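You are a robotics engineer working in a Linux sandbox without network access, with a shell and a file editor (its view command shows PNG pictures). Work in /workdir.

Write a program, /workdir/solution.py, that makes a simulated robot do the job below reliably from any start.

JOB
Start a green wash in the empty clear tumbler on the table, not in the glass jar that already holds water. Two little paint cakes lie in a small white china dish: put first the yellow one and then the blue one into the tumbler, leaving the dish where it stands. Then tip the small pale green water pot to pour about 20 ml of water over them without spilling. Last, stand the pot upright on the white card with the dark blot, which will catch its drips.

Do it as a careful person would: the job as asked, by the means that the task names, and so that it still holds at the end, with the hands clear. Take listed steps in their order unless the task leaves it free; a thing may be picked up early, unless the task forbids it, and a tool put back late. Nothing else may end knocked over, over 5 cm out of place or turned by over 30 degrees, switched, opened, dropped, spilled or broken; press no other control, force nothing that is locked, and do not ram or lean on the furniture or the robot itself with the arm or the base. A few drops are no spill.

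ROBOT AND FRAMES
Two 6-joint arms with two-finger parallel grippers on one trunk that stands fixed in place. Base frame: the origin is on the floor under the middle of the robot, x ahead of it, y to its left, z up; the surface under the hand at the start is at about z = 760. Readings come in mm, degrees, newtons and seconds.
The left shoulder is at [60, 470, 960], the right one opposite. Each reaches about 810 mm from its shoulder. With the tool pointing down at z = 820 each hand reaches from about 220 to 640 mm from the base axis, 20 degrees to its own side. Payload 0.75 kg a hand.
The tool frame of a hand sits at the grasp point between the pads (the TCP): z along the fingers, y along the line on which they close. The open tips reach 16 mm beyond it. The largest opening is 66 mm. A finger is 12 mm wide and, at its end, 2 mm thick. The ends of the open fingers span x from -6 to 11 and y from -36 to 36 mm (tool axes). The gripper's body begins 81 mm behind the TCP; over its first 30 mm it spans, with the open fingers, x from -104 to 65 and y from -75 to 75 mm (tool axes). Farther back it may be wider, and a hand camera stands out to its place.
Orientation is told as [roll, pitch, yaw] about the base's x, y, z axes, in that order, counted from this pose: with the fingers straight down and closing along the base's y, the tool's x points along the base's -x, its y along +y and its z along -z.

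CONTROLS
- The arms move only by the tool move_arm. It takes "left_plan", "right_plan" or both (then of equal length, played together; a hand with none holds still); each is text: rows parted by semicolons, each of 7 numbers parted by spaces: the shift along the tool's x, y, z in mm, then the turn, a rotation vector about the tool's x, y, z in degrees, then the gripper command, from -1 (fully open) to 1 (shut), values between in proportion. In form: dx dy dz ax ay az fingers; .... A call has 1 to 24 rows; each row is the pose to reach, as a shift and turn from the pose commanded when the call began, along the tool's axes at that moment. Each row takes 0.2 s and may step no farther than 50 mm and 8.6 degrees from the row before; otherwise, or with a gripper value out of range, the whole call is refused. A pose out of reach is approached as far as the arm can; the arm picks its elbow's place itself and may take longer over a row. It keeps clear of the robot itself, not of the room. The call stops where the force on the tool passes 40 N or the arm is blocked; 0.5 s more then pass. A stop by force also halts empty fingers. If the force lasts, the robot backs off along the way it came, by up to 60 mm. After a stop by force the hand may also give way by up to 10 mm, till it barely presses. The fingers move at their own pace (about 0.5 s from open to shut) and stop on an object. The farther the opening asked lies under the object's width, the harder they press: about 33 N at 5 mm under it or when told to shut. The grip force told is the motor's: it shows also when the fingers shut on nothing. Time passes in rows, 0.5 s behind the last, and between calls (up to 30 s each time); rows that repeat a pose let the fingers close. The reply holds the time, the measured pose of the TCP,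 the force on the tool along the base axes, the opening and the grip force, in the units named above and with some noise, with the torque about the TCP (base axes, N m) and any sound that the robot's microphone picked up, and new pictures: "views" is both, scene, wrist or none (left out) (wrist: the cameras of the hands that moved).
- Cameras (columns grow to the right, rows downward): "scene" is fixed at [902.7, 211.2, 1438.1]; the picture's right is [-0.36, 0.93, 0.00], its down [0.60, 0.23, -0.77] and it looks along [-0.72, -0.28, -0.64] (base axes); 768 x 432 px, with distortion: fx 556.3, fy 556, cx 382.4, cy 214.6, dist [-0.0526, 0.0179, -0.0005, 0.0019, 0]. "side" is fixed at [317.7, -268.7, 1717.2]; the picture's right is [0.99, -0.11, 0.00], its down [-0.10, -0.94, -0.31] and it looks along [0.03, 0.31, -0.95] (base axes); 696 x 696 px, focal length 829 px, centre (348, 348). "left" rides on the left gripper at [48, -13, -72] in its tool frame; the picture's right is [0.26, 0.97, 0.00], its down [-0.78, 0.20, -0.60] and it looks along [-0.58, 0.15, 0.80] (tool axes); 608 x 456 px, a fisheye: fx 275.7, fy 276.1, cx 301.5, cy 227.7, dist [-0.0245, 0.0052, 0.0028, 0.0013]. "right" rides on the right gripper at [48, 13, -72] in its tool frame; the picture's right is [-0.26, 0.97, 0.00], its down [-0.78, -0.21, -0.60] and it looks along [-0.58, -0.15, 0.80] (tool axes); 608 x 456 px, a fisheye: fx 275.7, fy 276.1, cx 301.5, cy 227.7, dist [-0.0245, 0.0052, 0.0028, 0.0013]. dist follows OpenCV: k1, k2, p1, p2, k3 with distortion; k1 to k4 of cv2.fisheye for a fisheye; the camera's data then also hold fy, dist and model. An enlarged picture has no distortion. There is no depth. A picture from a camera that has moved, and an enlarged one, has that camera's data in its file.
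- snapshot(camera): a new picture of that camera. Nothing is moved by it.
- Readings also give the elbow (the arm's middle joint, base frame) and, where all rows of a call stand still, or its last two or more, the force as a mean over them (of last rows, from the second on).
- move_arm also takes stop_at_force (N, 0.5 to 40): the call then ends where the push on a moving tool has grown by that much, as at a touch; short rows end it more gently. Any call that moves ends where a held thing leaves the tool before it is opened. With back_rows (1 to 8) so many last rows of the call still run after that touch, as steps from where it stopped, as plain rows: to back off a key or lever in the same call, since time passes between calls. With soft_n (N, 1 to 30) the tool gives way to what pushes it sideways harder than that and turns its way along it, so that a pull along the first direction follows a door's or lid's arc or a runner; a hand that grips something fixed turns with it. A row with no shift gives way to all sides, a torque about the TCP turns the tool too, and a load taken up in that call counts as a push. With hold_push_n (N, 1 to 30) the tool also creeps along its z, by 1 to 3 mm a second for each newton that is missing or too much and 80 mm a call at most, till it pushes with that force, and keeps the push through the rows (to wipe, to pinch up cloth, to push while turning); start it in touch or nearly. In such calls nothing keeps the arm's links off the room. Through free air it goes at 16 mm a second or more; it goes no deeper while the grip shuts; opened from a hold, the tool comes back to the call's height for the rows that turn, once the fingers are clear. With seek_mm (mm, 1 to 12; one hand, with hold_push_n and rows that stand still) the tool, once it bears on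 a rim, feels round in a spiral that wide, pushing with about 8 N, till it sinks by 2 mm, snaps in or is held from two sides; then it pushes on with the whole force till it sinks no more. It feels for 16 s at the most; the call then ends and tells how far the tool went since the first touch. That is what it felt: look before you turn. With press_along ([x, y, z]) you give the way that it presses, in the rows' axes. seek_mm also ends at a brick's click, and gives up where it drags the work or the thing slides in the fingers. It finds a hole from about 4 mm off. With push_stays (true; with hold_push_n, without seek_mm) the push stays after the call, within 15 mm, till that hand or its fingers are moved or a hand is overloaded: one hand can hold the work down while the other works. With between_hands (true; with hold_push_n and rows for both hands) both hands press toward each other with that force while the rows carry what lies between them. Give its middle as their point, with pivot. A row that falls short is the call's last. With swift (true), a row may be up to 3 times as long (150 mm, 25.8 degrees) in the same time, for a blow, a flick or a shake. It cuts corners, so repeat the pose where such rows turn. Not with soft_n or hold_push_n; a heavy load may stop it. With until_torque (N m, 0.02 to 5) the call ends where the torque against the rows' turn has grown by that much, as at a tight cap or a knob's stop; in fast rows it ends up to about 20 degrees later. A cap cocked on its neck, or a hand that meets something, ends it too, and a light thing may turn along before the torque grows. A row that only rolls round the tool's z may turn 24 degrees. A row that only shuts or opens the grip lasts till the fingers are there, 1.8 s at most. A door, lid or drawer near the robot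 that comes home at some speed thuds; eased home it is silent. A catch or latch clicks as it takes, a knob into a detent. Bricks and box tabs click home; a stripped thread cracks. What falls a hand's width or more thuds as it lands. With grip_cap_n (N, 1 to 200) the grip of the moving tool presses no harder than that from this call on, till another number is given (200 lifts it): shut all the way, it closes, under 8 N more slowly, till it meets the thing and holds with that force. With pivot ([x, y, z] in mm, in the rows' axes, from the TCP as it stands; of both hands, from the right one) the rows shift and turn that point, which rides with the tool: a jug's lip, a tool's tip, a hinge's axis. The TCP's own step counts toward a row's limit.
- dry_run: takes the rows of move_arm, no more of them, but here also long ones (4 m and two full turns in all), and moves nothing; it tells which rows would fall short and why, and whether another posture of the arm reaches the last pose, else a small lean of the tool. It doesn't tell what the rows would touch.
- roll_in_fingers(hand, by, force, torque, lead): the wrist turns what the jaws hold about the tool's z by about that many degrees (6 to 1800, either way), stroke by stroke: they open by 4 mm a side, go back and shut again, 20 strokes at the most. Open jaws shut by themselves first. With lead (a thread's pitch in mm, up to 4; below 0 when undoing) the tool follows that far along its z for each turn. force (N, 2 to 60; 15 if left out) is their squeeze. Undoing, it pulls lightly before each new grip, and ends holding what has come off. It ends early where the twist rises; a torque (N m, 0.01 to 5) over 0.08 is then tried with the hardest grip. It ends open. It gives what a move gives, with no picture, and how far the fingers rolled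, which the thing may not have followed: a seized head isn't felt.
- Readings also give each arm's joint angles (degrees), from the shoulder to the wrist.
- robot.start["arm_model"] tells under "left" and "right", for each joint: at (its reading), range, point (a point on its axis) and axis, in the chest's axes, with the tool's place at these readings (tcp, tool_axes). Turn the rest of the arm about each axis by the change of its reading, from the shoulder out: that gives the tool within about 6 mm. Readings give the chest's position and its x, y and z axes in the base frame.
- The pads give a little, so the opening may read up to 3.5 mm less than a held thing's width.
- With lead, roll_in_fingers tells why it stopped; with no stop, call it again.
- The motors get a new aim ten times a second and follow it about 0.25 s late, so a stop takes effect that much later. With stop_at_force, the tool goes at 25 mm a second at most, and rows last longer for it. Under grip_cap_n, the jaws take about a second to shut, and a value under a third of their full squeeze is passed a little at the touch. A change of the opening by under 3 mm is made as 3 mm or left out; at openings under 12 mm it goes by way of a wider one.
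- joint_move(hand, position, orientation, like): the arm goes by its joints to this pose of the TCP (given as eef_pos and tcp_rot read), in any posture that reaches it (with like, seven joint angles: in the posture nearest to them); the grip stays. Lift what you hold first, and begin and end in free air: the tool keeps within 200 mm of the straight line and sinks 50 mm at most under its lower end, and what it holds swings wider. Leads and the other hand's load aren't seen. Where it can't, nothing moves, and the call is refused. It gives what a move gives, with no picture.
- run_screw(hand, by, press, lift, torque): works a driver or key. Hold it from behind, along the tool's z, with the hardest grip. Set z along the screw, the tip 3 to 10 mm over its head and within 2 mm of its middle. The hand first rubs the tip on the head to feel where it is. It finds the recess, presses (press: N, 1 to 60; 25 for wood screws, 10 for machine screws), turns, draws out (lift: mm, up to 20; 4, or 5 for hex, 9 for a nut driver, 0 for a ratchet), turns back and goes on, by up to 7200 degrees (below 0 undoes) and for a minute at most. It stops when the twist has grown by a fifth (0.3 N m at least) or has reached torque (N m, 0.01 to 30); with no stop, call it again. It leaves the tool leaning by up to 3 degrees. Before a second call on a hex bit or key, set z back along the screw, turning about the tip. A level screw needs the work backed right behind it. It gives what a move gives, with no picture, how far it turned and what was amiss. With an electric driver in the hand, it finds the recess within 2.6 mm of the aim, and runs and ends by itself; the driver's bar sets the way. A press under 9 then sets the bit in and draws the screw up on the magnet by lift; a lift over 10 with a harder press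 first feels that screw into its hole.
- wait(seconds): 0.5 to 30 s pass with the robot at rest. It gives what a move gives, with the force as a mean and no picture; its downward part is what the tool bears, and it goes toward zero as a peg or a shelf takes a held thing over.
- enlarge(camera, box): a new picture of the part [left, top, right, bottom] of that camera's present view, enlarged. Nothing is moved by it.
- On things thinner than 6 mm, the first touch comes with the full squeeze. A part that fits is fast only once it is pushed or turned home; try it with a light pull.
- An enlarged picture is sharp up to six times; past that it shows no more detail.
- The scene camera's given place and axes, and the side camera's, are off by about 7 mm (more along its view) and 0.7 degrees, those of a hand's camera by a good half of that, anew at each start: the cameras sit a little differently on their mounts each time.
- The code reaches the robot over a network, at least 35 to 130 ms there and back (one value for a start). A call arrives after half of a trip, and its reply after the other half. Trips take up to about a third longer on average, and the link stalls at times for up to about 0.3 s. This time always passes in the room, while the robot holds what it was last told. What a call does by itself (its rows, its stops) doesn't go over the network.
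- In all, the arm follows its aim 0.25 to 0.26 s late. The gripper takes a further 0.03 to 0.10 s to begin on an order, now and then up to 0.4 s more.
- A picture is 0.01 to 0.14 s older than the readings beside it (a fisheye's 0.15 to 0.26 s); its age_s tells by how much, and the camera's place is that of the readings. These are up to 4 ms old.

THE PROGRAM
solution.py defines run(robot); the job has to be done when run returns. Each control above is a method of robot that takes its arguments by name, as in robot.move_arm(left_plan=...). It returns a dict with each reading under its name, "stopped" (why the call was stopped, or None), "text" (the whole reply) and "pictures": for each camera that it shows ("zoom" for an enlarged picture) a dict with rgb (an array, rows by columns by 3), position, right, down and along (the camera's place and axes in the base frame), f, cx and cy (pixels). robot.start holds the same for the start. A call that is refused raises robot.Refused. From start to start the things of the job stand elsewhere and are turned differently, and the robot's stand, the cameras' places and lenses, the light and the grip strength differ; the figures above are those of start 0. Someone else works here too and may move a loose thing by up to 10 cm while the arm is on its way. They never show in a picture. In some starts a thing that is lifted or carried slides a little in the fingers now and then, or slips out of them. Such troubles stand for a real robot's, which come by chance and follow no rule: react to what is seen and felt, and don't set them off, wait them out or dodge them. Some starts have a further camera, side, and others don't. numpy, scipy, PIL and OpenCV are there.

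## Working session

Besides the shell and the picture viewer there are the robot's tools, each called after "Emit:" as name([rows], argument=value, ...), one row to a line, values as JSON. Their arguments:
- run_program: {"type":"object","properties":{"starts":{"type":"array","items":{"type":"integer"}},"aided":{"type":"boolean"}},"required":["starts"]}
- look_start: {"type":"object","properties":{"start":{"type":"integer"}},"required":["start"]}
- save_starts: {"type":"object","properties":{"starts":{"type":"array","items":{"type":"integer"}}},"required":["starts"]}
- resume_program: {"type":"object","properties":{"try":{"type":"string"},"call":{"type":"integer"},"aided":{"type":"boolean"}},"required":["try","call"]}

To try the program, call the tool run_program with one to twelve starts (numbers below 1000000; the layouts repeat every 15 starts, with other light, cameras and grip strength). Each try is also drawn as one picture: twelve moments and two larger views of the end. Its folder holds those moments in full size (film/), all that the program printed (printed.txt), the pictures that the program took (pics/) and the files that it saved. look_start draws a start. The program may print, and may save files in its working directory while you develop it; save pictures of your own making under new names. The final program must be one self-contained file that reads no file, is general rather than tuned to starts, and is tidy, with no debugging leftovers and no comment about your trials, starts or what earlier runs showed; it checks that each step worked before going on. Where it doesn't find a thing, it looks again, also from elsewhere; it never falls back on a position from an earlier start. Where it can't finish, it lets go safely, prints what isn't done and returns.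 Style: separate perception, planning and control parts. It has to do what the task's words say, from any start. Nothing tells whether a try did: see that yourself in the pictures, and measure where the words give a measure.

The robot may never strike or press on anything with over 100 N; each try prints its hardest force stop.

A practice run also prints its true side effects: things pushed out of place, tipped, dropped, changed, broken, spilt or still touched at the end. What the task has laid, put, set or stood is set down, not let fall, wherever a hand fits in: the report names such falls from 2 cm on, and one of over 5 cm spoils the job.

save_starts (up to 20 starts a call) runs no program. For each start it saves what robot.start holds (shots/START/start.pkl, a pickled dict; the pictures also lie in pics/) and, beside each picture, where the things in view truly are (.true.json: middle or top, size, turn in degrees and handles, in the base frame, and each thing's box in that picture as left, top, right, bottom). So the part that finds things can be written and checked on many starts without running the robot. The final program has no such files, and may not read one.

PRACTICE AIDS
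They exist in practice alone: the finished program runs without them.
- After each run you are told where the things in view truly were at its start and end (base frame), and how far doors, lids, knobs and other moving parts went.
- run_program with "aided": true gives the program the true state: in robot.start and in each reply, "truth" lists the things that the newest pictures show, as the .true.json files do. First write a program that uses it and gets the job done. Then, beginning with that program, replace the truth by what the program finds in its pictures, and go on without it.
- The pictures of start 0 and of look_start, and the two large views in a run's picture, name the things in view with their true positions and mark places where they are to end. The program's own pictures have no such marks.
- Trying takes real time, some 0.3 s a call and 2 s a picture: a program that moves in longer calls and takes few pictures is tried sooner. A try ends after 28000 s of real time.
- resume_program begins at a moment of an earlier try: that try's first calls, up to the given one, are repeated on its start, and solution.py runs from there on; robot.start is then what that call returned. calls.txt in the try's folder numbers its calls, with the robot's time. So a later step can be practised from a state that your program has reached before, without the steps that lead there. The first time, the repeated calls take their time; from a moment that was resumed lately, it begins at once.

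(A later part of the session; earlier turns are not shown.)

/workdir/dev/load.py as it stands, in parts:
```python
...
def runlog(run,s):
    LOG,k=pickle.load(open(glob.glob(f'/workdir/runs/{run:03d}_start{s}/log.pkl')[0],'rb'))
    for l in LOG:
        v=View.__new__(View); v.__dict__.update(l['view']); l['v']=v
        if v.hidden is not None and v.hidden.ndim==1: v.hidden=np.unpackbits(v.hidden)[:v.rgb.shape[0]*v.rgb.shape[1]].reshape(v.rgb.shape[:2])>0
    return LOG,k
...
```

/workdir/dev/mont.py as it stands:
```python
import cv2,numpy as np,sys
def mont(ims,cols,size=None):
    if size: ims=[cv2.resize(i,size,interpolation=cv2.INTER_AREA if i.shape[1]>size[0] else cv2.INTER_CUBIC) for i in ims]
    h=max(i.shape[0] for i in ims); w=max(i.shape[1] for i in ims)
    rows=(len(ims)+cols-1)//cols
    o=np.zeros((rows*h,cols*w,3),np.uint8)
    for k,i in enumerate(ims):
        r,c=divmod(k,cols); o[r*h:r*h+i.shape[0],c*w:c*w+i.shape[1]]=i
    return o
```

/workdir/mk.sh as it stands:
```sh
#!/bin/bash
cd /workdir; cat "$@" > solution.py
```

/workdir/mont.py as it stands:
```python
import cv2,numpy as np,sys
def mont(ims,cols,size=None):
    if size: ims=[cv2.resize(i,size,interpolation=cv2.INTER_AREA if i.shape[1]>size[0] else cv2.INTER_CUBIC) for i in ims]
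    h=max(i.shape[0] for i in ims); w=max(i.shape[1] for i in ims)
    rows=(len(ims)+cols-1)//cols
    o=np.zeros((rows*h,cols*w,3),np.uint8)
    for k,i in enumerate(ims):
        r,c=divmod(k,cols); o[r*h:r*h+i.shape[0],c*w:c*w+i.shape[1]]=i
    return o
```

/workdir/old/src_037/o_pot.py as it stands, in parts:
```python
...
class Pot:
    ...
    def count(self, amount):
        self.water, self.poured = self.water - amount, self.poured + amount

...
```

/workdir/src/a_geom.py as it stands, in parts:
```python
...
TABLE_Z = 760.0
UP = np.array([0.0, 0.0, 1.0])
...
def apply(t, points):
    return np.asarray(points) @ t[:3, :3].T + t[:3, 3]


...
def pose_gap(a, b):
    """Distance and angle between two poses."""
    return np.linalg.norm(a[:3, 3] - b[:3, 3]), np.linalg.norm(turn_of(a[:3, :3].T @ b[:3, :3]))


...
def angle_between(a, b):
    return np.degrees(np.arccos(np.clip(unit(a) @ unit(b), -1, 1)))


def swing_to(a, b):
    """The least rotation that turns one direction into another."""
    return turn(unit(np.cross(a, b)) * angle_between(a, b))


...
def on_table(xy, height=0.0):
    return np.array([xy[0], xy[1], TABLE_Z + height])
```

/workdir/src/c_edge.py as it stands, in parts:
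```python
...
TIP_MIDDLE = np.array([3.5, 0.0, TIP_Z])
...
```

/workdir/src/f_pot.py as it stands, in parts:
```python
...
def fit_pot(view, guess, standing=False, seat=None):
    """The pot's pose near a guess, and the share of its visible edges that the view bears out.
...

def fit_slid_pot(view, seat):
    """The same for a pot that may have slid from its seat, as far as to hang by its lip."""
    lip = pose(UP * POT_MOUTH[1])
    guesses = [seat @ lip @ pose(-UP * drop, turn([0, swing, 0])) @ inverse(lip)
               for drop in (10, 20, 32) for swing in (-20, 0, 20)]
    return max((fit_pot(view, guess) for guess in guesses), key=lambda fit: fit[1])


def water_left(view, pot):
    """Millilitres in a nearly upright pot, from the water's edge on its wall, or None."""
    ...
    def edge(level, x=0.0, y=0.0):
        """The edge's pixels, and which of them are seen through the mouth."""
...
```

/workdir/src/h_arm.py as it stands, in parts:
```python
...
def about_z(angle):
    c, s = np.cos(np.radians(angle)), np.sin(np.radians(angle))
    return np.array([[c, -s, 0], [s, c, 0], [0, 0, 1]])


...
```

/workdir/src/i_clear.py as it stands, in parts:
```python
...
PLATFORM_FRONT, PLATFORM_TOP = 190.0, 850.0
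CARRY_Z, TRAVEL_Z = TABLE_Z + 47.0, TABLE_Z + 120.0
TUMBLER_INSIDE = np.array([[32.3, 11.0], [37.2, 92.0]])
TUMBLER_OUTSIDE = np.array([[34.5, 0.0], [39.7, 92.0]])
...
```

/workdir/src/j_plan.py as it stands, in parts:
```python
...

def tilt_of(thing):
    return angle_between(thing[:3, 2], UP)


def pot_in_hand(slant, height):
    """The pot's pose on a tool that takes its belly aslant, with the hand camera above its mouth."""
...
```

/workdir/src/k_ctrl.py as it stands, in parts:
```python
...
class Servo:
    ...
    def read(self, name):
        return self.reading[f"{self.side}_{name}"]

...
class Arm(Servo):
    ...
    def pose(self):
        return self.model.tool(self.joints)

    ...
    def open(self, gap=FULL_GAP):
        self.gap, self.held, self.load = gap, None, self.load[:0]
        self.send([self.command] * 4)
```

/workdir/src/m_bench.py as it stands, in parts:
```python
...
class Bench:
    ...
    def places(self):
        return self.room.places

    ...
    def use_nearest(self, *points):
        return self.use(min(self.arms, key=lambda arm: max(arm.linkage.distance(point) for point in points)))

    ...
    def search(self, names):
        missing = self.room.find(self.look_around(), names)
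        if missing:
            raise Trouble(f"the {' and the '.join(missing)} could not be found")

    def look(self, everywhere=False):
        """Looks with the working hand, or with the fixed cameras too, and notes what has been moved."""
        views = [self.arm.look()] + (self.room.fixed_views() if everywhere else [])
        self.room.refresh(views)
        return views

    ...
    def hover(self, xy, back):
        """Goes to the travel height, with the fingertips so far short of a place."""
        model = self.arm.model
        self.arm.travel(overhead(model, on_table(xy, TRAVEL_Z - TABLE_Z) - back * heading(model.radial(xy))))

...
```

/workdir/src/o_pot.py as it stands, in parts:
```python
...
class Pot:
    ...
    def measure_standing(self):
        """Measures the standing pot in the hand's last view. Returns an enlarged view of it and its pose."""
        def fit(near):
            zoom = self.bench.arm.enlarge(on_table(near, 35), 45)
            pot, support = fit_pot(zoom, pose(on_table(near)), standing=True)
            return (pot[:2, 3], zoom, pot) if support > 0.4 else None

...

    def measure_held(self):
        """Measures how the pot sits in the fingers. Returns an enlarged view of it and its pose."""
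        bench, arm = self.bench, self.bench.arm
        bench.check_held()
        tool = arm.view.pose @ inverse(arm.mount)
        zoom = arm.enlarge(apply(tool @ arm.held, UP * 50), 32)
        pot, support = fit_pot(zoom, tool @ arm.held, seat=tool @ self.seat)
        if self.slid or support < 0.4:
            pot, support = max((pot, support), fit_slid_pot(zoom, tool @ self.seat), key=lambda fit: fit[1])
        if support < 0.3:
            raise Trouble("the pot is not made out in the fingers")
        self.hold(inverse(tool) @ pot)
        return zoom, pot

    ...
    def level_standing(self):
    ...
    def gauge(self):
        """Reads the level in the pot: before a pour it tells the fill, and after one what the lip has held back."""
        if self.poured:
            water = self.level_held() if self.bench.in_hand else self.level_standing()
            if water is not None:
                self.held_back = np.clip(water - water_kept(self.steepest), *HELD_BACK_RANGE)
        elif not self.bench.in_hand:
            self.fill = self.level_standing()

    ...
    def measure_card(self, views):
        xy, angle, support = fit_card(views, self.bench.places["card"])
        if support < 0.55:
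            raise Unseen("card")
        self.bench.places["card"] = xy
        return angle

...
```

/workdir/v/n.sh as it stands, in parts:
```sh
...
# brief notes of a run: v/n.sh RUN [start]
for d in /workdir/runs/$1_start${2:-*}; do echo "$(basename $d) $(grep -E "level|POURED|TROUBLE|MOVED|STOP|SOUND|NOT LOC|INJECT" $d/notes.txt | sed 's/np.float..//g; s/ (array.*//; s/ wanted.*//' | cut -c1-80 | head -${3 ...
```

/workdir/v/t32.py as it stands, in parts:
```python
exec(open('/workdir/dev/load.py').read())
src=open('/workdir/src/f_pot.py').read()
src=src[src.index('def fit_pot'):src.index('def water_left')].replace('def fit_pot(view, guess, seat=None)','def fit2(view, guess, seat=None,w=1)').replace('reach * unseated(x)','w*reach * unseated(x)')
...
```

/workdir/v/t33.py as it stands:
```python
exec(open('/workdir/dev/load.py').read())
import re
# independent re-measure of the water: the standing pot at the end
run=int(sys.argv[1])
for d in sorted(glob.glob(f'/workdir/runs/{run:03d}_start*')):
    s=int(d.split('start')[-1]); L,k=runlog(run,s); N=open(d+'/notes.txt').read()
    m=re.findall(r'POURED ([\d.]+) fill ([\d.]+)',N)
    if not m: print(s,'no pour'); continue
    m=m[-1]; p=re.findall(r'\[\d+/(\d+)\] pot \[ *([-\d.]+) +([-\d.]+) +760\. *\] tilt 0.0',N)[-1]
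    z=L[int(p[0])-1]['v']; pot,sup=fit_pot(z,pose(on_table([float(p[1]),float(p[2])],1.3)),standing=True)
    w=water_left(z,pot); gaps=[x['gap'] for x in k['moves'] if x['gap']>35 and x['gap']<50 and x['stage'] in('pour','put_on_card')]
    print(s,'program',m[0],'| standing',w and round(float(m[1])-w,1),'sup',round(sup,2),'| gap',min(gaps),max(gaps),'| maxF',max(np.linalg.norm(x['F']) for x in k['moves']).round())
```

```bash
cd /workdir && cat > v/t45.py <<'E'
exec(open('/workdir/dev/load.py').read())
import re
for run,s in ((44,1),(44,9),(44,3),(43,7)):
    N=open(f'/workdir/runs/{run:03d}_start{s}/notes.txt').read().split('\n')
    card=np.array([float(x) for x in re.search(r"'card': array\(\[ *([-\d.]+), +([-\d.]+)",'\n'.join(N)).groups()])
    out=[]
    for a,b in zip(N,N[1:]):
        if ' level ' in b:
            m=re.search(r'pot \[ *([-\d.]+) +([-\d.]+).*sup ([\d.]+)',a); xy=np.array([float(m[1]),float(m[2])])
            out.append(f'{b.split()[2]} (d{np.linalg.norm(xy-card):.0f} s{m[3]})')
    print(s,out)
L,k=runlog(44,1)
for i,m in enumerate(k['moves']):
    if m['stopped']:
        c=m['cmds']; 
        print(i,'tips',apply(m['pose'],TIP_MIDDLE),'z axis',m['pose'][:3,2],'y',m['pose'][:3,1],'rows',len(c),'steps',np.linalg.norm(np.diff(c[:,:3,3],axis=0),axis=1).round()[:10], 'turn',[round(pose_gap(a,b)[1]) for a,b in zip(c,c[1:])][:10])
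E
python3 v/t45.py; grep -n "not made out" -B4 runs/044_start9/notes.txt | cut -c1-140
```

```text
1 ['35.54 (d136 s0.83)', '35.39 (d118 s0.87)', '36.97 (d35 s0.73)', '38.89 (d82 s0.49)', '37.53 (d16 s0.69)']
9 ['33.79 (d116 s0.9)', '33.07 (d91 s0.59)', '34.52 (d11 s0.62)', '34.37 (d47 s0.71)', '33.79 (d90 s0.92)', '34.66 (d21 s0.66)', '34.81 (d33 s0.62)', '33.79 (d88 s0.87)', '33.65 (d113 s0.85)', '33.65 (d107 s0.97)', '31.18 (d56 s0.42)', '33.65 (d84 s0.86)']
3 ['36.26 (d188 s0.83)', '36.26 (d178 s0.84)', '35.97 (d164 s0.88)', '35.54 (d163 s0.88)', '35.68 (d138 s0.88)', '35.68 (d72 s0.86)', '35.24 (d65 s0.86)', '35.1 (d27 s0.84)']
7 ['34.37 (d172 s0.72)', '34.81 (d154 s0.72)', '34.52 (d125 s0.78)', '35.39 (d58 s0.87)', '34.37 (d134 s0.73)', '35.24 (d86 s0.48)']
22 tips [ 509.02 -155.38  824.52] z axis [ 0.63 -0.16 -0.76] y [-0.24 -0.97  0.  ] rows 12 steps [10. 13. 16. 18. 19. 18. 16. 13.  9.  3.] turn [1, 1, 1, 1, 1, 1, 1, 1, 0, 0]
40 tips [ 436.6  -120.11  824.98] z axis [ 0.64 -0.13 -0.76] y [-0.19 -0.98  0.01] rows 10 steps [11. 16. 19. 20. 19. 16. 11.  4.  0.] turn [0, 1, 1, 1, 1, 1, 0, 0, 0]
64 tips [ 516.54 -158.47  826.1 ] z axis [ 0.63 -0.17 -0.76] y [-0.27 -0.96 -0.  ] rows 9 steps [23. 17. 20. 20. 17. 12.  5.  0.] turn [2, 0, 0, 0, 0, 0, 0, 0]
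85 tips [ 426.18 -116.95  825.45] z axis [ 0.64 -0.12 -0.76] y [-0.19 -0.98 -0.  ] rows 8 steps [12. 17. 18. 17. 12.  5.  0.] turn [0, 0, 0, 0, 0, 0, 0]
103 tips [ 529.96 -170.45  824.7 ] z axis [ 0.6  -0.17 -0.78] y [-0.27 -0.96 -0.  ] rows 11 steps [10. 14. 18. 19. 19. 18. 14. 10.  4.  0.] turn [0, 1, 1, 1, 1, 1, 0, 0, 0, 0]
233-[254/171] ===== level_standing clock 607.3 cpu 136.33
234-[257/174] MOVED pot [ 403.44 -165.34] [ 430.44 -161.34]
235-[257/175] pot [ 429.59 -162.81  760.  ] tilt 0.0 sup 0.35 from guess [-0.85 -1.47  0.  ] 0.0
236-[257/176] pot [ 429.47 -162.79  760.  ] tilt 0.0 sup 0.34 from guess [-0.97 -1.44  0.  ] 0.0
237:[257/176] TROUBLE the pot is not made out
```

```bash
cd /workdir && cat > v/t46.py <<'E'
exec(open('/workdir/dev/load.py').read())
import re
for run,s in ((44,1),(44,9),(43,7),(43,2),(43,11)):
    L,k=runlog(run,s); N=open(f'/workdir/runs/{run:03d}_start{s}/notes.txt').read()
    for n,x,y,sup in re.findall(r'\[\d+/(\d+)\] pot \[ *([-\d.]+) +([-\d.]+) +760\. *\] tilt 0.0 sup ([\d.]+)',N):
        if float(sup)<0.6:
            z=L[int(n)-1]['v']; g=pose(on_table([float(x),float(y)])); p,su=fit_pot(z,g)
            print(run,s,n,'standing',sup,'free',round(su,2),'shift',(p[:3,3]-g[:3,3]).round(1),'tilt',round(tilt_of(p),1))
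E
python3 v/t46.py
```

```text
44 1 32 standing 0.0 free 0.0 shift [0. 0. 0.] tilt 0.0
44 1 49 standing 0.49 free 0.87 shift [-1.1 -0.4  0.5] tilt 3.2
44 1 73 standing 0.2 free 0.25 shift [  3.7  -3.  -13.9] tilt 20.0
44 1 74 standing 0.0 free 0.18 shift [ 8.4 -2.  10.7] tilt 15.3
44 1 78 standing 0.08 free 0.18 shift [  7.5  -1.3 -17.3] tilt 8.2
44 1 79 standing 0.08 free 0.19 shift [  8.5  -1.1 -19. ] tilt 8.2
44 1 91 standing 0.0 free 0.16 shift [-3.7 -6.  34.3] tilt 25.8
44 1 92 standing 0.08 free 0.19 shift [  8.9  -2.3 -16.9] tilt 11.2
44 1 96 standing 0.0 free 0.17 shift [-2.7 -4.3 35. ] tilt 28.5
44 1 97 standing 0.07 free 0.12 shift [ 2.9 -2.8 -4.6] tilt 14.0
44 1 101 standing 0.0 free 0.15 shift [-2.6 -4.  35.4] tilt 28.2
44 1 102 standing 0.08 free 0.17 shift [  9.4  -2.1 -19.3] tilt 10.3
44 9 20 standing 0.14 free 0.31 shift [16.6 10.5  2.2] tilt 21.7
44 9 21 standing 0.56 free 0.86 shift [-1.4 -1.1  0.5] tilt 2.4
44 9 25 standing 0.59 free 0.92 shift [-1.5 -1.1  0.6] tilt 2.5
44 9 49 standing 0.12 free 0.46 shift [2.7 3.5 9.1] tilt 30.7
44 9 66 standing 0.14 free 0.16 shift [-4.6  5.   4.5] tilt 14.4
44 9 83 standing 0.0 free 0.3 shift [20.3  8.   1.9] tilt 20.4
44 9 94 standing 0.44 free 0.67 shift [ 4.4 -0.8  1.6] tilt 5.0
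44 9 100 standing 0.12 free 0.41 shift [10.5  1.3 -7.9] tilt 26.3
44 9 111 standing 0.52 free 0.79 shift [-0.2 -0.   1.5] tilt 0.2
44 9 117 standing 0.11 free 0.52 shift [ 12.6  -0.1 -10.5] tilt 25.1
44 9 158 standing 0.0 free 0.0 shift [0. 0. 0.] tilt 0.0
44 9 175 standing 0.35 free 0.9 shift [-3.4  0.8  1.4] tilt 4.2
44 9 176 standing 0.34 free 0.88 shift [-3.3  0.8  1.3] tilt 4.1
44 9 180 standing 0.42 free 0.86 shift [-3.5  1.   1.9] tilt 3.8
44 9 192 standing 0.0 free 0.0 shift [0. 0. 0.] tilt 0.0
43 7 32 standing 0.0 free 0.0 shift [0. 0. 0.] tilt 0.0
43 7 61 standing 0.0 free 0.0 shift [0. 0. 0.] tilt 0.0
43 7 78 standing 0.0 free 0.0 shift [0. 0. 0.] tilt 0.0
43 7 79 standing 0.55 free 0.85 shift [-0.4  1.  -0.5] tilt 2.2
43 7 83 standing 0.48 free 0.83 shift [-0.2  1.1 -0.8] tilt 2.3
43 7 95 standing 0.0 free 0.11 shift [ -8.2 -20.8  41.9] tilt 20.9
43 7 99 standing 0.0 free 0.0 shift [0. 0. 0.] tilt 0.0
43 7 111 standing 0.0 free 0.0 shift [0. 0. 0.] tilt 0.0
43 7 115 standing 0.0 free 0.14 shift [ -8.4 -18.8  41.5] tilt 18.0
43 7 119 standing 0.0 free 0.0 shift [0. 0. 0.] tilt 0.0
43 2 48 standing 0.11 free 0.16 shift [-4.4 -0.1 -0.3] tilt 8.7
43 2 49 standing 0.55 free 0.83 shift [-1.  -1.8  0.3] tilt 3.1
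43 2 53 standing 0.53 free 0.83 shift [-1.2 -2.   0.7] tilt 3.0
43 2 65 standing 0.19 free 0.19 shift [-0.2 -1.4 -9.2] tilt 5.3
43 2 66 standing 0.2 free 0.27 shift [-0.3 -1.6 -4.3] tilt 3.4
43 2 70 standing 0.22 free 0.43 shift [ 7.8 -9.6 -1.1] tilt 16.7
43 2 71 standing 0.22 free 0.42 shift [ 8.  -9.9 -1.9] tilt 18.0
43 2 83 standing 0.18 free 0.4 shift [ 6.4 -8.6 -0.5] tilt 14.5
43 2 84 standing 0.2 free 0.4 shift [ 3.9 -8.1 -0.8] tilt 14.9
43 2 88 standing 0.21 free 0.43 shift [ 7.4 -9.4 -0.9] tilt 16.2
43 2 89 standing 0.22 free 0.39 shift [ 7.2 -9.8 -1.9] tilt 17.7
43 2 93 standing 0.22 free 0.41 shift [ 7.6 -9.4 -1. ] tilt 16.4
43 2 94 standing 0.19 free 0.42 shift [  7.3 -10.3  -1.8] tilt 18.3
43 11 32 standing 0.0 free 0.0 shift [0. 0. 0.] tilt 0.0
43 11 36 standing 0.0 free 0.0 shift [0. 0. 0.] tilt 0.0
43 11 48 standing 0.0 free 0.16 shift [-1.  -8.7 27. ] tilt 35.2
43 11 49 standing 0.07 free 0.22 shift [-11.1  -5.6   5.9] tilt 22.1
43 11 53 standing 0.0 free 0.14 shift [-12.1 -12.2  34.1] tilt 8.1
43 11 54 standing 0.08 free 0.23 shift [-9.2 -5.2  4. ] tilt 20.7
43 11 58 standing 0.11 free 0.22 shift [-10.1  -5.3   5.2] tilt 20.3
43 11 59 standing 0.11 free 0.23 shift [-10.1  -5.3   4.8] tilt 20.7
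```

```bash
cd /workdir && python3 - <<'E'
def sub(f,a,b,n=1):
    s=open(f).read(); assert s.count(a)==n,(f,a,s.count(a)); open(f,'w').write(s.replace(a,b))
sub('src/f_pot.py','''def fit_slid_pot(view, seat):''','''def fit_standing_pot(view, xy):
    """The same for a pot that stands near a place: level, or else a little askew, as on the card's edge."""
    level = fit_pot(view, pose(on_table(xy)), standing=True)
    if level[1] > 0.6:
        return level
    askew = fit_pot(view, level[0])
    return askew if askew[1] > 0.65 and tilt_of(askew[0]) < 8 else level


def fit_slid_pot(view, seat):''')
sub('src/o_pot.py','''fit_pot(zoom, pose(on_table(near)), standing=True)''','''fit_standing_pot(zoom, near)''')
sub('src/o_pot.py','''        elif not self.bench.in_hand:
            self.fill = self.level_standing()''','''        elif not self.fill:
            self.fill = self.level_standing()''')
sub('src/j_plan.py','''def tilt_of(thing):
    return angle_between(thing[:3, 2], UP)


''','')
sub('src/a_geom.py','''def swing_to(a, b):''','''def tilt_of(thing):
    return angle_between(thing[:3, 2], UP)


def swing_to(a, b):''')
sub('src/i_clear.py','''CARRY_Z, TRAVEL_Z = TABLE_Z + 47.0, TABLE_Z + 120.0
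''','''CARRY_Z = TABLE_Z + 47.0  # low for the pot's sake, but with the fingertips above its rim should it fall
TRAVEL_Z = TABLE_Z + 120.0
''')
E
sed -n '/def gauge/,/def carry/p' src/o_pot.py; sed -n '/def put_on_card/,$p' src/o_pot.py; ./mk.sh src/*.py dev/dbg.py dev/inj.py; python3 -c "import solution"; cp -r src old/src_045
```

```text
    def gauge(self):
        """Reads the level in the pot: before a pour it tells the fill, and after one what the lip has held back."""
        if self.poured:
            water = self.level_held() if self.bench.in_hand else self.level_standing()
            if water is not None:
                self.held_back = np.clip(water - water_kept(self.steepest), *HELD_BACK_RANGE)
        elif not self.fill:
            self.fill = self.level_standing()

    def pick(self, tilt=None):
        """Takes the standing pot, with the arm and the grip that serve for most of what is left to do.

        That is a pour to this tilt, if any, and then standing it on the card.
        """
        bench = self.bench
        for uses in ((tilt, True), (tilt, False), (None, False)):
            plans = [(plan, arm) for arm in bench.arms if (plan := plan_pot_grip(arm.model, bench.places, *uses))]
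            if plans:
                break
        else:
            raise Trouble("the pot is out of reach")
        (_, held, azimuth), arm = min(plans, key=lambda pair: pair[0][0])
        bench.use(arm)

        def grip(above):
            return standing_tool(held, on_table(bench.places["pot"], above), azimuth)

        arm.travel(arm.model.joints(grip(TRAVEL_Z - TABLE_Z), margin=-4))
        for above in (45, 0):
            bench.check(everywhere=above > 0)
            self.measure_standing()
            arm.glide(grip(above), pace=70)
        arm.settle(grip(0), 1.5)
        if abs(arm.shut(POT_GRIP) - POT_WIDTH + 1.5) > 3.5:
            arm.open()
            raise Trouble("the fingers missed the pot")
        self.seat, self.stood = inverse(arm.pose) @ grip(0) @ held, False
        self.hold(self.seat)
        arm.glide(at_height(arm.pose, arm.points, CARRY_Z), pace=60)

    def carry(self, options, goal):
    def put_on_card(self):
        if self.stood and self.on_card():
            return
        if self.bench.in_hand is None:
            self.pick()
        self.stand()
        if not self.on_card():
            raise Trouble("the pot does not stand well on the card")

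    def on_card(self):
        bench = self.bench
        bench.hover(bench.places["pot"], 50)
        views = bench.look(everywhere=True)
        self.measure_standing()
        angle = self.measure_card(views)
        offset = (bench.places["pot"] - bench.places["card"]) @ about_z(angle)[:2, :2]
        return np.all(np.abs(offset) < CARD_SIZE / 2 - 25)
```

```bash
cd /workdir && python3 - <<'E'
def sub(f,a,b,n=1):
    s=open(f).read(); assert s.count(a)==n,(f,a,s.count(a)); open(f,'w').write(s.replace(a,b))
sub('src/o_pot.py','''    def measure_held(self):''','''    def inspect(self, back=50):
        """Looks at the standing pot from above. Returns the views, an enlarged one of it and its pose."""
        self.bench.hover(self.bench.places["pot"], back)
        return self.bench.look(everywhere=True), *self.measure_standing()

    def measure_held(self):''')
sub('src/o_pot.py','''        bench = self.bench
        bench.use_nearest(bench.places["pot"])
        for back in (50, 75, 30):
            bench.hover(bench.places["pot"], back)
            bench.look(everywhere=back == 50)
            water = water_left(*self.measure_standing())
''','''        self.bench.use_nearest(self.bench.places["pot"])
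        for back in (50, 75, 30):
            _, zoom, pot = self.inspect(back)
            water = water_left(zoom, pot)
''')
sub('src/o_pot.py','''        That is a pour to this tilt, if any, and then standing it on the card.
        """
        bench = self.bench
''','''        That is a pour to this tilt, if any, and then standing it on the card. A pot that has
        been in the fingers before is looked at first, because its place is only roughly known.
        """
        bench = self.bench
        if self.seat is not None:
            self.inspect()
''')
sub('src/o_pot.py','''        bench = self.bench
        bench.hover(bench.places["pot"], 50)
        views = bench.look(everywhere=True)
        self.measure_standing()
        angle = self.measure_card(views)
        offset = (bench.places["pot"] - bench.places["card"]) @ about_z(angle)[:2, :2]
''','''        views, _, pot = self.inspect()
        angle = self.measure_card(views)
        offset = (pot[:2, 3] - self.bench.places["card"]) @ about_z(angle)[:2, :2]
''')
E
./mk.sh src/*.py dev/dbg.py dev/inj.py; python3 -c "import solution"; rm -rf old/src_045; cp -r src old/src_045
```

```text
(no output)
```

Emit:
run_program(starts=[16,17,19,22,24,25,26,28])

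```text
start 16: the program ran to its end; ended at 435 s after 210 calls; force stops 0; side effects: none; picture: runs/045_start16/film.png
truly, at the start (base frame, mm): lemon yellow cake middle [520.0, 201.0, 768.0], turned -90.0 degrees; spare rinsing glass middle [419.0, 74.0, 806.0], turned 163.0 degrees; cobalt blue cake middle [530.0, 190.0, 776.0], turned -92.0 degrees; celadon water pot middle [530.0, -172.0, 787.0], turned -67.0 degrees; blotted card middle [411.0, -115.0, 761.0], turned 119.0 degrees; china tinting dish middle [525.0, 200.0, 772.0], turned -90.0 degrees
truly, at the end (base frame, mm): lemon yellow cake middle [418.0, 74.0, 780.0], turned -43.0 degrees; spare rinsing glass middle [419.0, 74.0, 806.0], turned 164.0 degrees; cobalt blue cake middle [431.0, 84.0, 776.0], turned 169.0 degrees; celadon water pot middle [410.0, -112.0, 789.0], turned -53.0 degrees; blotted card middle [411.0, -115.0, 761.0], turned 119.0 degrees
truly, parts that move: right ribbon tab turns from 0 (shut) to 50 (open) degrees: -1 at the start, -1 to -1 on the way, -1 at the end; embosser lever turns from 0 (shut) to 50 (open) degrees: -0 at the start, -0 to -0 on the way, -0 at the end; embossing die slides from 0 (shut) to 12 (open) mm: 0 at the start, 0 to 0 on the way, 0 at the end
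Trying again: the yellow cake has slipped from the fingers.
Done: both cakes and about 20 ml of water are in the tumbler, and the pot is on the card.

start 17: the program ran to its end; ended at 401 s after 193 calls; force stops 0; side effects: none; picture: runs/045_start17/film.png
truly, at the start (base frame, mm): lemon yellow cake middle [370.0, 151.0, 768.0], turned -90.0 degrees; spare rinsing glass middle [338.0, 45.0, 806.0], turned -76.0 degrees; cobalt blue cake middle [380.0, 140.0, 776.0], turned -92.0 degrees; celadon water pot middle [440.0, -54.0, 787.0], turned -117.0 degrees; blotted card middle [351.0, -229.0, 761.0], turned 147.0 degrees; china tinting dish middle [375.0, 150.0, 772.0], turned -90.0 degrees; quill pen middle [534.0, 189.0, 763.0], turned -91.0 degrees
truly, at the end (base frame, mm): lemon yellow cake middle [336.0, 48.0, 776.0], turned -56.0 degrees; spare rinsing glass middle [338.0, 45.0, 806.0], turned -76.0 degrees; cobalt blue cake middle [338.0, 48.0, 788.0], turned -56.0 degrees; celadon water pot middle [350.0, -228.0, 789.0], turned -116.0 degrees; blotted card middle [351.0, -229.0, 761.0], turned 147.0 degrees; embosser lever middle [567.0, -460.0, 969.0], turned to -0.0 degrees (shut 0.0, open 50.0); watercolour block middle [532.0, 485.0, 765.0], turned -87.0 degrees; embossing die middle [632.0, -460.0, 817.0], slid to 0.0 (shut 0.0, open 12.0)
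truly, parts that move: right ribbon tab turns from 0 (shut) to 50 (open) degrees: -1 at the start, -1 to -1 on the way, -1 at the end; embosser lever turns from 0 (shut) to 50 (open) degrees: -0 at the start, -0 to -0 on the way, -0 at the end; embossing die slides from 0 (shut) to 12 (open) mm: 0 at the start, 0 to 0 on the way, 0 at the end; left ribbon tab turns from 0 (shut) to 50 (open) degrees: -0 at the start, -0 to -0 on the way, -0 at the end
Trying again: the blue cake has slipped from the fingers.
Done: both cakes and about 21 ml of water are in the tumbler, and the pot is on the card.

start 19: the program ran to its end; ended at 452 s after 212 calls; force stops 0; side effects: none; picture: runs/045_start19/film.png
truly, at the start (base frame, mm): lemon yellow cake middle [470.0, 201.0, 768.0], turned -90.0 degrees; spare rinsing glass middle [539.0, 85.0, 806.0], turned 69.0 degrees; cobalt blue cake middle [481.0, 190.0, 776.0], turned -92.0 degrees; celadon water pot middle [511.0, -57.0, 787.0], turned -82.0 degrees; blotted card middle [417.0, -103.0, 761.0], turned -112.0 degrees; china tinting dish middle [475.0, 200.0, 772.0], turned -90.0 degrees
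truly, at the end (base frame, mm): lemon yellow cake middle [543.0, 79.0, 776.0], turned 133.0 degrees; spare rinsing glass middle [539.0, 85.0, 806.0], turned 70.0 degrees; cobalt blue cake middle [547.0, 80.0, 784.0], turned -55.0 degrees; celadon water pot middle [420.0, -102.0, 789.0], turned -74.0 degrees; blotted card middle [417.0, -103.0, 761.0], turned -112.0 degrees; embosser lever middle [667.0, -410.0, 969.0], turned to -0.0 degrees (shut 0.0, open 50.0)
truly, parts that move: right ribbon tab turns from 0 (shut) to 50 (open) degrees: -1 at the start, -1 to -1 on the way, -1 at the end; embosser lever turns from 0 (shut) to 50 (open) degrees: -0 at the start, -0 to -0 on the way, -0 at the end; embossing die slides from 0 (shut) to 12 (open) mm: 0 at the start, 0 to 0 on the way, 0 at the end; left ribbon tab turns from 0 (shut) to 50 (open) degrees: -0 at the start, -0 to -0 on the way, -0 at the end; brass hook turns from 0 (shut) to 80 (open) degrees: -0 at the start, -0 to -0 on the way, -0 at the end
Trying again: the card is out of reach with this grip.
Done: both cakes and about 21 ml of water are in the tumbler, and the pot is on the card.

start 22: the program ran to its end; ended at 363 s after 170 calls; force stops 0; side effects: none; picture: runs/045_start22/film.png
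truly, at the start (base frame, mm): lemon yellow cake middle [420.0, 201.0, 768.0], turned -90.0 degrees; spare rinsing glass middle [484.0, 50.0, 806.0], turned -140.0 degrees; cobalt blue cake middle [431.0, 190.0, 776.0], turned -92.0 degrees; celadon water pot middle [489.0, -167.0, 787.0], turned -155.0 degrees; blotted card middle [320.0, -171.0, 761.0], turned -130.0 degrees; china tinting dish middle [425.0, 200.0, 772.0], turned -90.0 degrees; trial card middle [600.0, -135.0, 761.0], turned -94.0 degrees; quill pen middle [584.0, 239.0, 763.0], turned -91.0 degrees; embosser lever middle [617.0, -410.0, 969.0], turned to -0.0 degrees (shut 0.0, open 50.0); brown pencil stub middle [596.0, 233.0, 762.0], turned -92.0 degrees; fine red brush middle [609.0, 239.0, 761.0], turned -91.0 degrees; dip pen middle [625.0, 228.0, 764.0], turned -90.0 degrees
truly, at the end (base frame, mm): lemon yellow cake middle [478.0, 37.0, 776.0], turned -65.0 degrees; spare rinsing glass middle [484.0, 50.0, 806.0], turned -140.0 degrees; cobalt blue cake middle [500.0, 50.0, 776.0], turned -101.0 degrees; celadon water pot middle [320.0, -170.0, 789.0], turned -139.0 degrees; blotted card middle [320.0, -171.0, 761.0], turned -130.0 degrees; embosser lever middle [617.0, -410.0, 969.0], turned to -0.0 degrees (shut 0.0, open 50.0); china tinting dish middle [425.0, 200.0, 772.0], turned -90.0 degrees; watercolour block middle [582.0, 535.0, 765.0], turned -87.0 degrees
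truly, parts that move: embosser lever turns from 0 (shut) to 50 (open) degrees: -0 at the start, -0 to -0 on the way, -0 at the end; right ribbon tab turns from 0 (shut) to 50 (open) degrees: -1 at the start, -1 to -1 on the way, -1 at the end; embossing die slides from 0 (shut) to 12 (open) mm: 0 at the start, 0 to 0 on the way, 0 at the end; left ribbon tab turns from 0 (shut) to 50 (open) degrees: -0 at the start, -0 to -0 on the way, -0 at the end
Trying again: the blue cake has slipped from the fingers.
Done: both cakes and about 21 ml of water are in the tumbler, and the pot is on the card.

start 24: the program ran to its end; ended at 520 s after 246 calls; force stops 0; side effects: none; picture: runs/045_start24/film.png
truly, at the start (base frame, mm): lemon yellow cake middle [470.0, 151.0, 768.0], turned -90.0 degrees; spare rinsing glass middle [400.0, -14.0, 806.0], turned -40.0 degrees; cobalt blue cake middle [480.0, 140.0, 776.0], turned -92.0 degrees; celadon water pot middle [479.0, -122.0, 787.0], turned 24.0 degrees; blotted card middle [372.0, -177.0, 761.0], turned 60.0 degrees; china tinting dish middle [475.0, 150.0, 772.0], turned -90.0 degrees; trial card middle [590.0, -185.0, 761.0], turned -94.0 degrees; supply drawer middle [532.0, -150.0, 665.0], slid to 0.0 (shut 0.0, open 320.0)
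truly, at the end (base frame, mm): lemon yellow cake middle [397.0, -9.0, 776.0], turned -96.0 degrees; spare rinsing glass middle [400.0, -14.0, 806.0], turned -40.0 degrees; cobalt blue cake middle [397.0, -14.0, 784.0], turned -54.0 degrees; celadon water pot middle [373.0, -178.0, 789.0], turned 41.0 degrees; blotted card middle [372.0, -177.0, 761.0], turned 60.0 degrees; embosser lever middle [667.0, -460.0, 969.0], turned to -0.0 degrees (shut 0.0, open 50.0)
truly, parts that move: supply drawer slides from 0 (shut) to 320 (open) mm: 0 at the start, 0 to 0 on the way, 0 at the end; right ribbon tab turns from 0 (shut) to 50 (open) degrees: -1 at the start, -1 to -1 on the way, -1 at the end; embosser lever turns from 0 (shut) to 50 (open) degrees: -0 at the start, -0 to -0 on the way, -0 at the end; left ribbon tab turns from 0 (shut) to 50 (open) degrees: -0 at the start, -0 to -0 on the way, -0 at the end
Done: both cakes and about 21 ml of water are in the tumbler, and the pot is on the card.

start 25: the program ran to its end; ended at 424 s after 203 calls; force stops 0; side effects: none; picture: runs/045_start25/film.png
truly, at the start (base frame, mm): lemon yellow cake middle [520.0, 201.0, 768.0], turned -90.0 degrees; spare rinsing glass middle [407.0, 10.0, 806.0], turned -27.0 degrees; cobalt blue cake middle [530.0, 190.0, 776.0], turned -92.0 degrees; celadon water pot middle [536.0, -143.0, 787.0], turned 55.0 degrees; blotted card middle [403.0, -120.0, 761.0], turned -171.0 degrees; china tinting dish middle [525.0, 200.0, 772.0], turned -90.0 degrees
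truly, at the end (base frame, mm): lemon yellow cake middle [394.0, 24.0, 776.0], turned -142.0 degrees; spare rinsing glass middle [407.0, 10.0, 806.0], turned -27.0 degrees; cobalt blue cake middle [413.0, 2.0, 776.0], turned -55.0 degrees; celadon water pot middle [404.0, -119.0, 789.0], turned 83.0 degrees; blotted card middle [403.0, -120.0, 761.0], turned -171.0 degrees
truly, parts that move: right ribbon tab turns from 0 (shut) to 50 (open) degrees: -1 at the start, -1 to -1 on the way, -1 at the end; supply drawer slides from 0 (shut) to 320 (open) mm: 0 at the start, 0 to 0 on the way, 0 at the end; embosser lever turns from 0 (shut) to 50 (open) degrees: -0 at the start, -0 to -0 on the way, -0 at the end; left ribbon tab turns from 0 (shut) to 50 (open) degrees: -0 at the start, -0 to -0 on the way, -0 at the end; embossing die slides from 0 (shut) to 12 (open) mm: 0 at the start, 0 to 0 on the way, 0 at the end
Trying again: the yellow cake has slipped from the fingers.
Done: both cakes and about 20 ml of water are in the tumbler, and the pot is on the card.

start 26: the program ran to its end; ended at 679 s after 327 calls; force stops 0; side effects: none; picture: runs/045_start26/film.png
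truly, at the start (base frame, mm): lemon yellow cake middle [470.0, 151.0, 768.0], turned -90.0 degrees; spare rinsing glass middle [487.0, -1.0, 806.0], turned 67.0 degrees; cobalt blue cake middle [480.0, 140.0, 776.0], turned -92.0 degrees; celadon water pot middle [542.0, -132.0, 787.0], turned -138.0 degrees; blotted card middle [399.0, -224.0, 761.0], turned 3.0 degrees; china tinting dish middle [475.0, 150.0, 772.0], turned -90.0 degrees
truly, at the end (base frame, mm): lemon yellow cake middle [491.0, -8.0, 776.0], turned 175.0 degrees; spare rinsing glass middle [487.0, -1.0, 806.0], turned 66.0 degrees; cobalt blue cake middle [490.0, -5.0, 792.0], turned 101.0 degrees; celadon water pot middle [399.0, -222.0, 789.0], turned -93.0 degrees; blotted card middle [399.0, -224.0, 761.0], turned 3.0 degrees; embosser lever middle [667.0, -460.0, 969.0], turned to -0.0 degrees (shut 0.0, open 50.0)
truly, parts that move: right ribbon tab turns from 0 (shut) to 50 (open) degrees: -1 at the start, -1 to -1 on the way, -1 at the end; embosser lever turns from 0 (shut) to 50 (open) degrees: -0 at the start, -0 to -0 on the way, -0 at the end; left ribbon tab turns from 0 (shut) to 50 (open) degrees: -0 at the start, -0 to -0 on the way, -0 at the end; embossing die slides from 0 (shut) to 12 (open) mm: 0 at the start, 0 to 0 on the way, 0 at the end
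Trying again: the left arm was stopped: stopped in row 5 (left hand): the held thing left the tool; the commanded pose is now the measured one.
Trying again: the fingers missed the blue cake.
Trying again: the fingers missed the blue cake.
Trying again: the fingers missed the blue cake.
Trying again: the right arm was stopped: stopped in row 9 (right hand): the held thing left the tool; the commanded pose is now the measured one.
Trying again: the tumbler is out of reach with this grip.
Trying again: the card is out of reach with this grip.
Done: both cakes and about 20 ml of water are in the tumbler, and the pot is on the card.

start 28: the program ran to its end; ended at 553 s after 273 calls; force stops 0; side effects: none; picture: runs/045_start28/film.png
truly, at the start (base frame, mm): lemon yellow cake middle [420.0, 201.0, 768.0], turned -90.0 degrees; spare rinsing glass middle [470.0, 67.0, 806.0], turned 87.0 degrees; cobalt blue cake middle [430.0, 190.0, 776.0], turned -92.0 degrees; celadon water pot middle [487.0, -86.0, 787.0], turned -178.0 degrees; blotted card middle [329.0, -6.0, 761.0], turned 97.0 degrees; china tinting dish middle [425.0, 200.0, 772.0], turned -90.0 degrees; quill pen middle [584.0, 239.0, 763.0], turned -91.0 degrees
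truly, at the end (base frame, mm): lemon yellow cake middle [465.0, 71.0, 776.0], turned -44.0 degrees; spare rinsing glass middle [470.0, 67.0, 806.0], turned 87.0 degrees; cobalt blue cake middle [466.0, 70.0, 784.0], turned 138.0 degrees; celadon water pot middle [329.0, -3.0, 789.0], turned -165.0 degrees; blotted card middle [329.0, -6.0, 761.0], turned 97.0 degrees; embosser lever middle [617.0, -410.0, 969.0], turned to -0.0 degrees (shut 0.0, open 50.0); china tinting dish middle [425.0, 200.0, 772.0], turned -90.0 degrees; watercolour block middle [582.0, 535.0, 765.0], turned -87.0 degrees
truly, parts that move: right ribbon tab turns from 0 (shut) to 50 (open) degrees: -1 at the start, -1 to -1 on the way, -1 at the end; embosser lever turns from 0 (shut) to 50 (open) degrees: -0 at the start, -0 to -0 on the way, -0 at the end; embossing die slides from 0 (shut) to 12 (open) mm: 0 at the start, 0 to 0 on the way, 0 at the end; left ribbon tab turns from 0 (shut) to 50 (open) degrees: -0 at the start, -0 to -0 on the way, -0 at the end; brass hook turns from 0 (shut) to 80 (open) degrees: -0 at the start, -0 to -0 on the way, -0 at the end
Trying again: the pot has slipped from the fingers.
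Trying again: the right arm was stopped: stopped in row 7 (right hand): the held thing left the tool; the commanded pose is now the measured one.
Trying again: the pot has turned too far in the fingers.
Trying again: the tumbler is out of reach with this grip.
Done: both cakes and about 20 ml of water are in the tumbler, and the pot is on the card.
```

```bash
cd /workdir && python3 v/t33.py 45; sed -n '/STOP/,/plan release/p' runs/045_start26/notes.txt | head -75 | grep -v "glide.*XX" | sed 's/np.float..//g' | cut -c1-150
```

```text
16 program 20.3 | standing 20.2 sup 0.81 | gap 46.2 46.2 | maxF 31.0
17 program 21.26 | standing 20.8 sup 0.79 | gap 45.8 45.9 | maxF 24.0
19 program 20.83 | standing 20.6 sup 0.71 | gap 46.0 46.2 | maxF 33.0
22 program 20.78 | standing 21.1 sup 0.73 | gap 46.0 46.4 | maxF 37.0
24 program 20.58 | standing 20.2 sup 0.7 | gap 46.2 46.8 | maxF 35.0
25 program 20.35 | standing 20.8 sup 0.69 | gap 45.9 45.9 | maxF 35.0
26 program 19.88 | standing 19.5 sup 0.66 | gap 46.0 46.2 | maxF 36.0
28 program 20.36 | standing 20.2 sup 0.83 | gap 45.8 46.4 | maxF 35.0
[28/14] STOP stopped in row 5 (left hand): the held thing left the tool; the commanded pose is now the measured one
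[28/14] TROUBLE the left arm was stopped: stopped in row 5 (left hand): the held thing left the tool; the commanded pose is now the measured one
[30/14] open 18.1 tips [518.65 130.86 810.04]
[32/14] open 65.9 tips [520.93 132.31 881.32]
[32/14] RECOVERED
[35/16] rim white_edge [475.63 151.84] 37.0 1.0
[37/19] rim white_edge [475.75 151.74] 36.99 0.96
[37/19] cake yellow [467.54 153.16 768.05] long [-0.03  1.   -0.01] up [0.06 0.01 1.  ] 0
[37/19] cake blue [466.32 172.94 780.95] long [ 0.55  0.46 -0.7 ] up [ 0.84 -0.33  0.44] 0
[37/19] plan grip [468.32 150.19 766.86] x [-0.03  1.   -0.  ] z [-0.06 -0.   -1.  ] 16.0
[40/20] glide [469.66 150.23 788.82] miss [-0.74  0.56 -0.48] 0.29 F [3.9, -3.9, 4.9]
[41/22] rim white_edge [475.92 151.69] 36.87 0.96
[41/22] cake yellow [467.64 153.14 767.88] long [-0.04  1.    0.02] up [ 0.05 -0.01  1.  ] 0
[41/22] cake blue [466.31 172.97 781.  ] long [ 0.55  0.47 -0.69] up [ 0.84 -0.33  0.44] 0
[42/22] glide [469.06 149.19 776.59] miss [ 1.53  0.11 -0.34] 0.44 F [4.1, -2.4, 5.4]
[43/22] glide [469.06 149.19 776.59] miss [-0.34  0.02  0.18] 0.2 F [-6.5, 5.6, -3.0]
[44/22] glide [468.51 149.17 767.61] miss [-0.89  0.93  0.97] 0.13 F [3.3, -2.5, 5.9]
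[45/22] glide [468.51 149.17 767.61] miss [-0.16  0.71  0.36] 0.18 F [-15.0, 11.5, 4.5]
[46/22] shut 14.7 tips [468.45 149.48 767.76]
[47/22] glide [468.45 149.48 782.76] miss [ 1.22 -1.41 -0.4 ] 0.3 F [-2.6, 2.2, -8.1]
[48/22] plan release [495.69  -7.21 816.26] x [-0.65  0.71 -0.26] z [ 0.17 -0.19 -0.97]
[159/83] STOP stopped in row 9 (right hand): the held thing left the tool; the commanded pose is now the measured one
[159/83] TROUBLE the right arm was stopped: stopped in row 9 (right hand): the held thing left the tool; the commanded pose is now the measured one
[161/83] open 18.1 tips [ 550.93 -119.14  870.04]
[163/83] open 65.9 tips [ 546.61 -133.17  881.36]
[163/83] RECOVERED
[166/86] pot [ 545.11 -118.48  760.  ] tilt 0.0 sup 0.83 from guess [-2.81 11.46  0.  ] 0.0
[169/89] pot [ 545.05 -119.    760.  ] tilt 0.0 sup 0.84 from guess [-0.06 -0.52  0.  ] 0.0
[170/89] glide [ 547.55 -109.17  822.22] miss [-3.04 -0.96 -2.39] 0.59 F [0.7, -1.3, 4.2]
[171/91] pot [ 545.08 -118.79  760.  ] tilt 0.0 sup 0.83 from guess [0.03 0.2  0.  ] 0.0
[172/91] glide [ 547.58 -108.97  777.22] miss [-0.39 -1.36  0.65] 0.19 F [-14.2, -6.1, 6.0]
[173/91] glide [ 547.58 -108.97  777.22] miss [ 0.14 -0.65  0.67] 0.27 F [-12.9, -5.7, 5.1]
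[174/91] shut 46.0 tips [ 547.83 -109.3   777.92]
[175/91] glide [ 547.83 -109.3   824.92] miss [ 1.07  0.29 -2.12] 0.14 F [1.7, 0.7, -9.2]
[176/94] pot [ 545.1  -117.38  805.21] tilt 0.41 sup 0.82 from guess [0.24 0.28 0.33] 0.58
[176/94] plan set down [ 549.12 -108.8   897.67] [369.32   9.78 897.5 ] [369.32   9.78 777.5 ]
[177/94] glide [ 549.12 -108.8   897.67] miss [ 2.09  1.96 -0.71] 0.32 F [4.6, 1.1, -8.6]
[179/94] glide [369.32   9.78 897.5 ] miss [-0.23  0.3   0.62] 0.07 F [13.4, 13.0, -4.2]
[181/95] glide [369.32   9.78 783.5 ] miss [-1.02 -1.15  1.42] 0.4 F [-9.0, -9.6, 5.0]
[182/95] glide [369.32   9.78 783.5 ] miss [-1.11  0.53  0.62] 0.11 F [-7.2, -8.6, 4.0]
[183/95] glide [369.32   9.78 775.5 ] miss [-0.5   0.09  3.09] 0.49 F [-7.2, -7.7, 5.5]
[184/95] open 65.9 tips [369.72  10.16 778.47]
[186/95] open 65.9 tips [371.45  11.3  885.22]
[186/95] TROUBLE the tumbler is out of reach with this grip
[188/95] open 65.9 tips [371.5   11.69 886.72]
[188/95] RECOVERED
[191/98] pot [367.99   0.97 760.  ] tilt 0.0 sup 0.85 from guess [-1.55  0.76  0.  ] 0.0
[194/101] pot [367.85   0.93 760.  ] tilt 0.0 sup 0.97 from guess [-0.14 -0.04  0.  ] 0.0
[195/101] glide [368.11  -9.21 822.22] miss [-3.15  1.85 -2.15] 0.28 F [1.6, -1.2, 4.8]
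[196/103] pot [367.96   0.89 760.  ] tilt 0.0 sup 0.92 from guess [ 0.11 -0.03  0.  ] 0.0
[197/103] glide [368.22  -9.24 777.22] miss [-2.03 -0.08 -0.01] 0.38 F [-8.6, 10.0, 6.1]
[198/103] glide [368.22  -9.24 777.22] miss [ 0.77 -0.41  0.44] 0.38 F [-3.8, 5.1, -0.2]
[199/103] shut 46.0 tips [371.14 -10.49 779.02]
[200/103] glide [371.14 -10.49 826.02] miss [ 1.17  0.44 -2.54] 0.36 F [-2.3, 1.3, -10.0]
[201/106] pot [371.75  -0.06 806.12] tilt 0.52 sup 0.91 from guess [1.39 2.34 1.22] 0.48
[203/109] pot [447.15  69.35 808.86] tilt 1.02 sup 0.93 from guess [-0.22  0.05  0.27] 0.25
[204/109] glide [452.94  63.21 868.26] miss [ 0.43 -1.53 -1.73] 0.41 F [-0.1, 1.0, -9.6]
[204/109] tip ((-54.97940523038648), 1, 0.08) to 0 got 0.4 lip [455.07  89.66 903.77] clock 541.5
[205/110] rim dark_line [487.54  -0.37] 38.84 0.84
[205/111] pot [448.72  70.7  849.33] tilt 0.36 sup 0.92 from guess [ 0.23 -0.05  0.1 ] 0.06
[206/111] glide [512.95  -7.32 883.41] miss [-1.25 -0.37 -1.06] 0.4 F [-13.1, 11.7, 2.2]
[206/111] tip ((-54.97940523038648), 1, 0.08) to 42.55 got 42.69 lip [472.38  -2.19 897.87] clock 549.2
[207/112] rim dark_line [487.79   0.89] 38.71 0.93
[207/113] pot [526.07   3.33 872.11] tilt 43.09 sup 0.76 from guess [-0.02  0.48  0.17] 0.15
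[208/113] glide [508.58 -14.93 878.83] miss [-1.15  0.06 -4.07] 0.51 F [2.7, -0.8, 2.6]
[208/113] tip ((-54.97940523038648), 1, 0.08) to 78.64 got 78.22 lip [473.75   6.57 870.01] clock 556.8
[209/115] pot [526.15 -17.56 878.79] tilt 78.37 sup 0.8 from guess [-0.61  0.25 -0.37] 0.17
[211/115] glide [453.29  62.93 868.38] miss [-0.65 -0.03  1.93] 0.27 F [14.0, -10.9, -4.6]
[211/115] tip ((-54.97940523038648), 1, 0.08) to 0 got 0.19 lip [425.8   68.3  907.51] clock 571.7
[212/117] pot [446.41  72.24 853.87] tilt 0.65 sup 0.95 from guess [ 0.79 -0.4   0.49] 0.21
[212/117] level 13.62 0
[212/117] POURED 19.88 fill 33.5 tilt 78.4 hb 4.39
[212/117] ===== put_on_card clock 572.7 cpu 179.89
[213/120] pot [446.24  72.17 854.17] tilt 0.56 sup 0.94 from guess [-0.35 -0.08 -0.33] 0.1
[213/120] plan set down [452.11  63.11 897.49] [394.17 -69.45 897.43] [394.17 -69.45 777.43]
```

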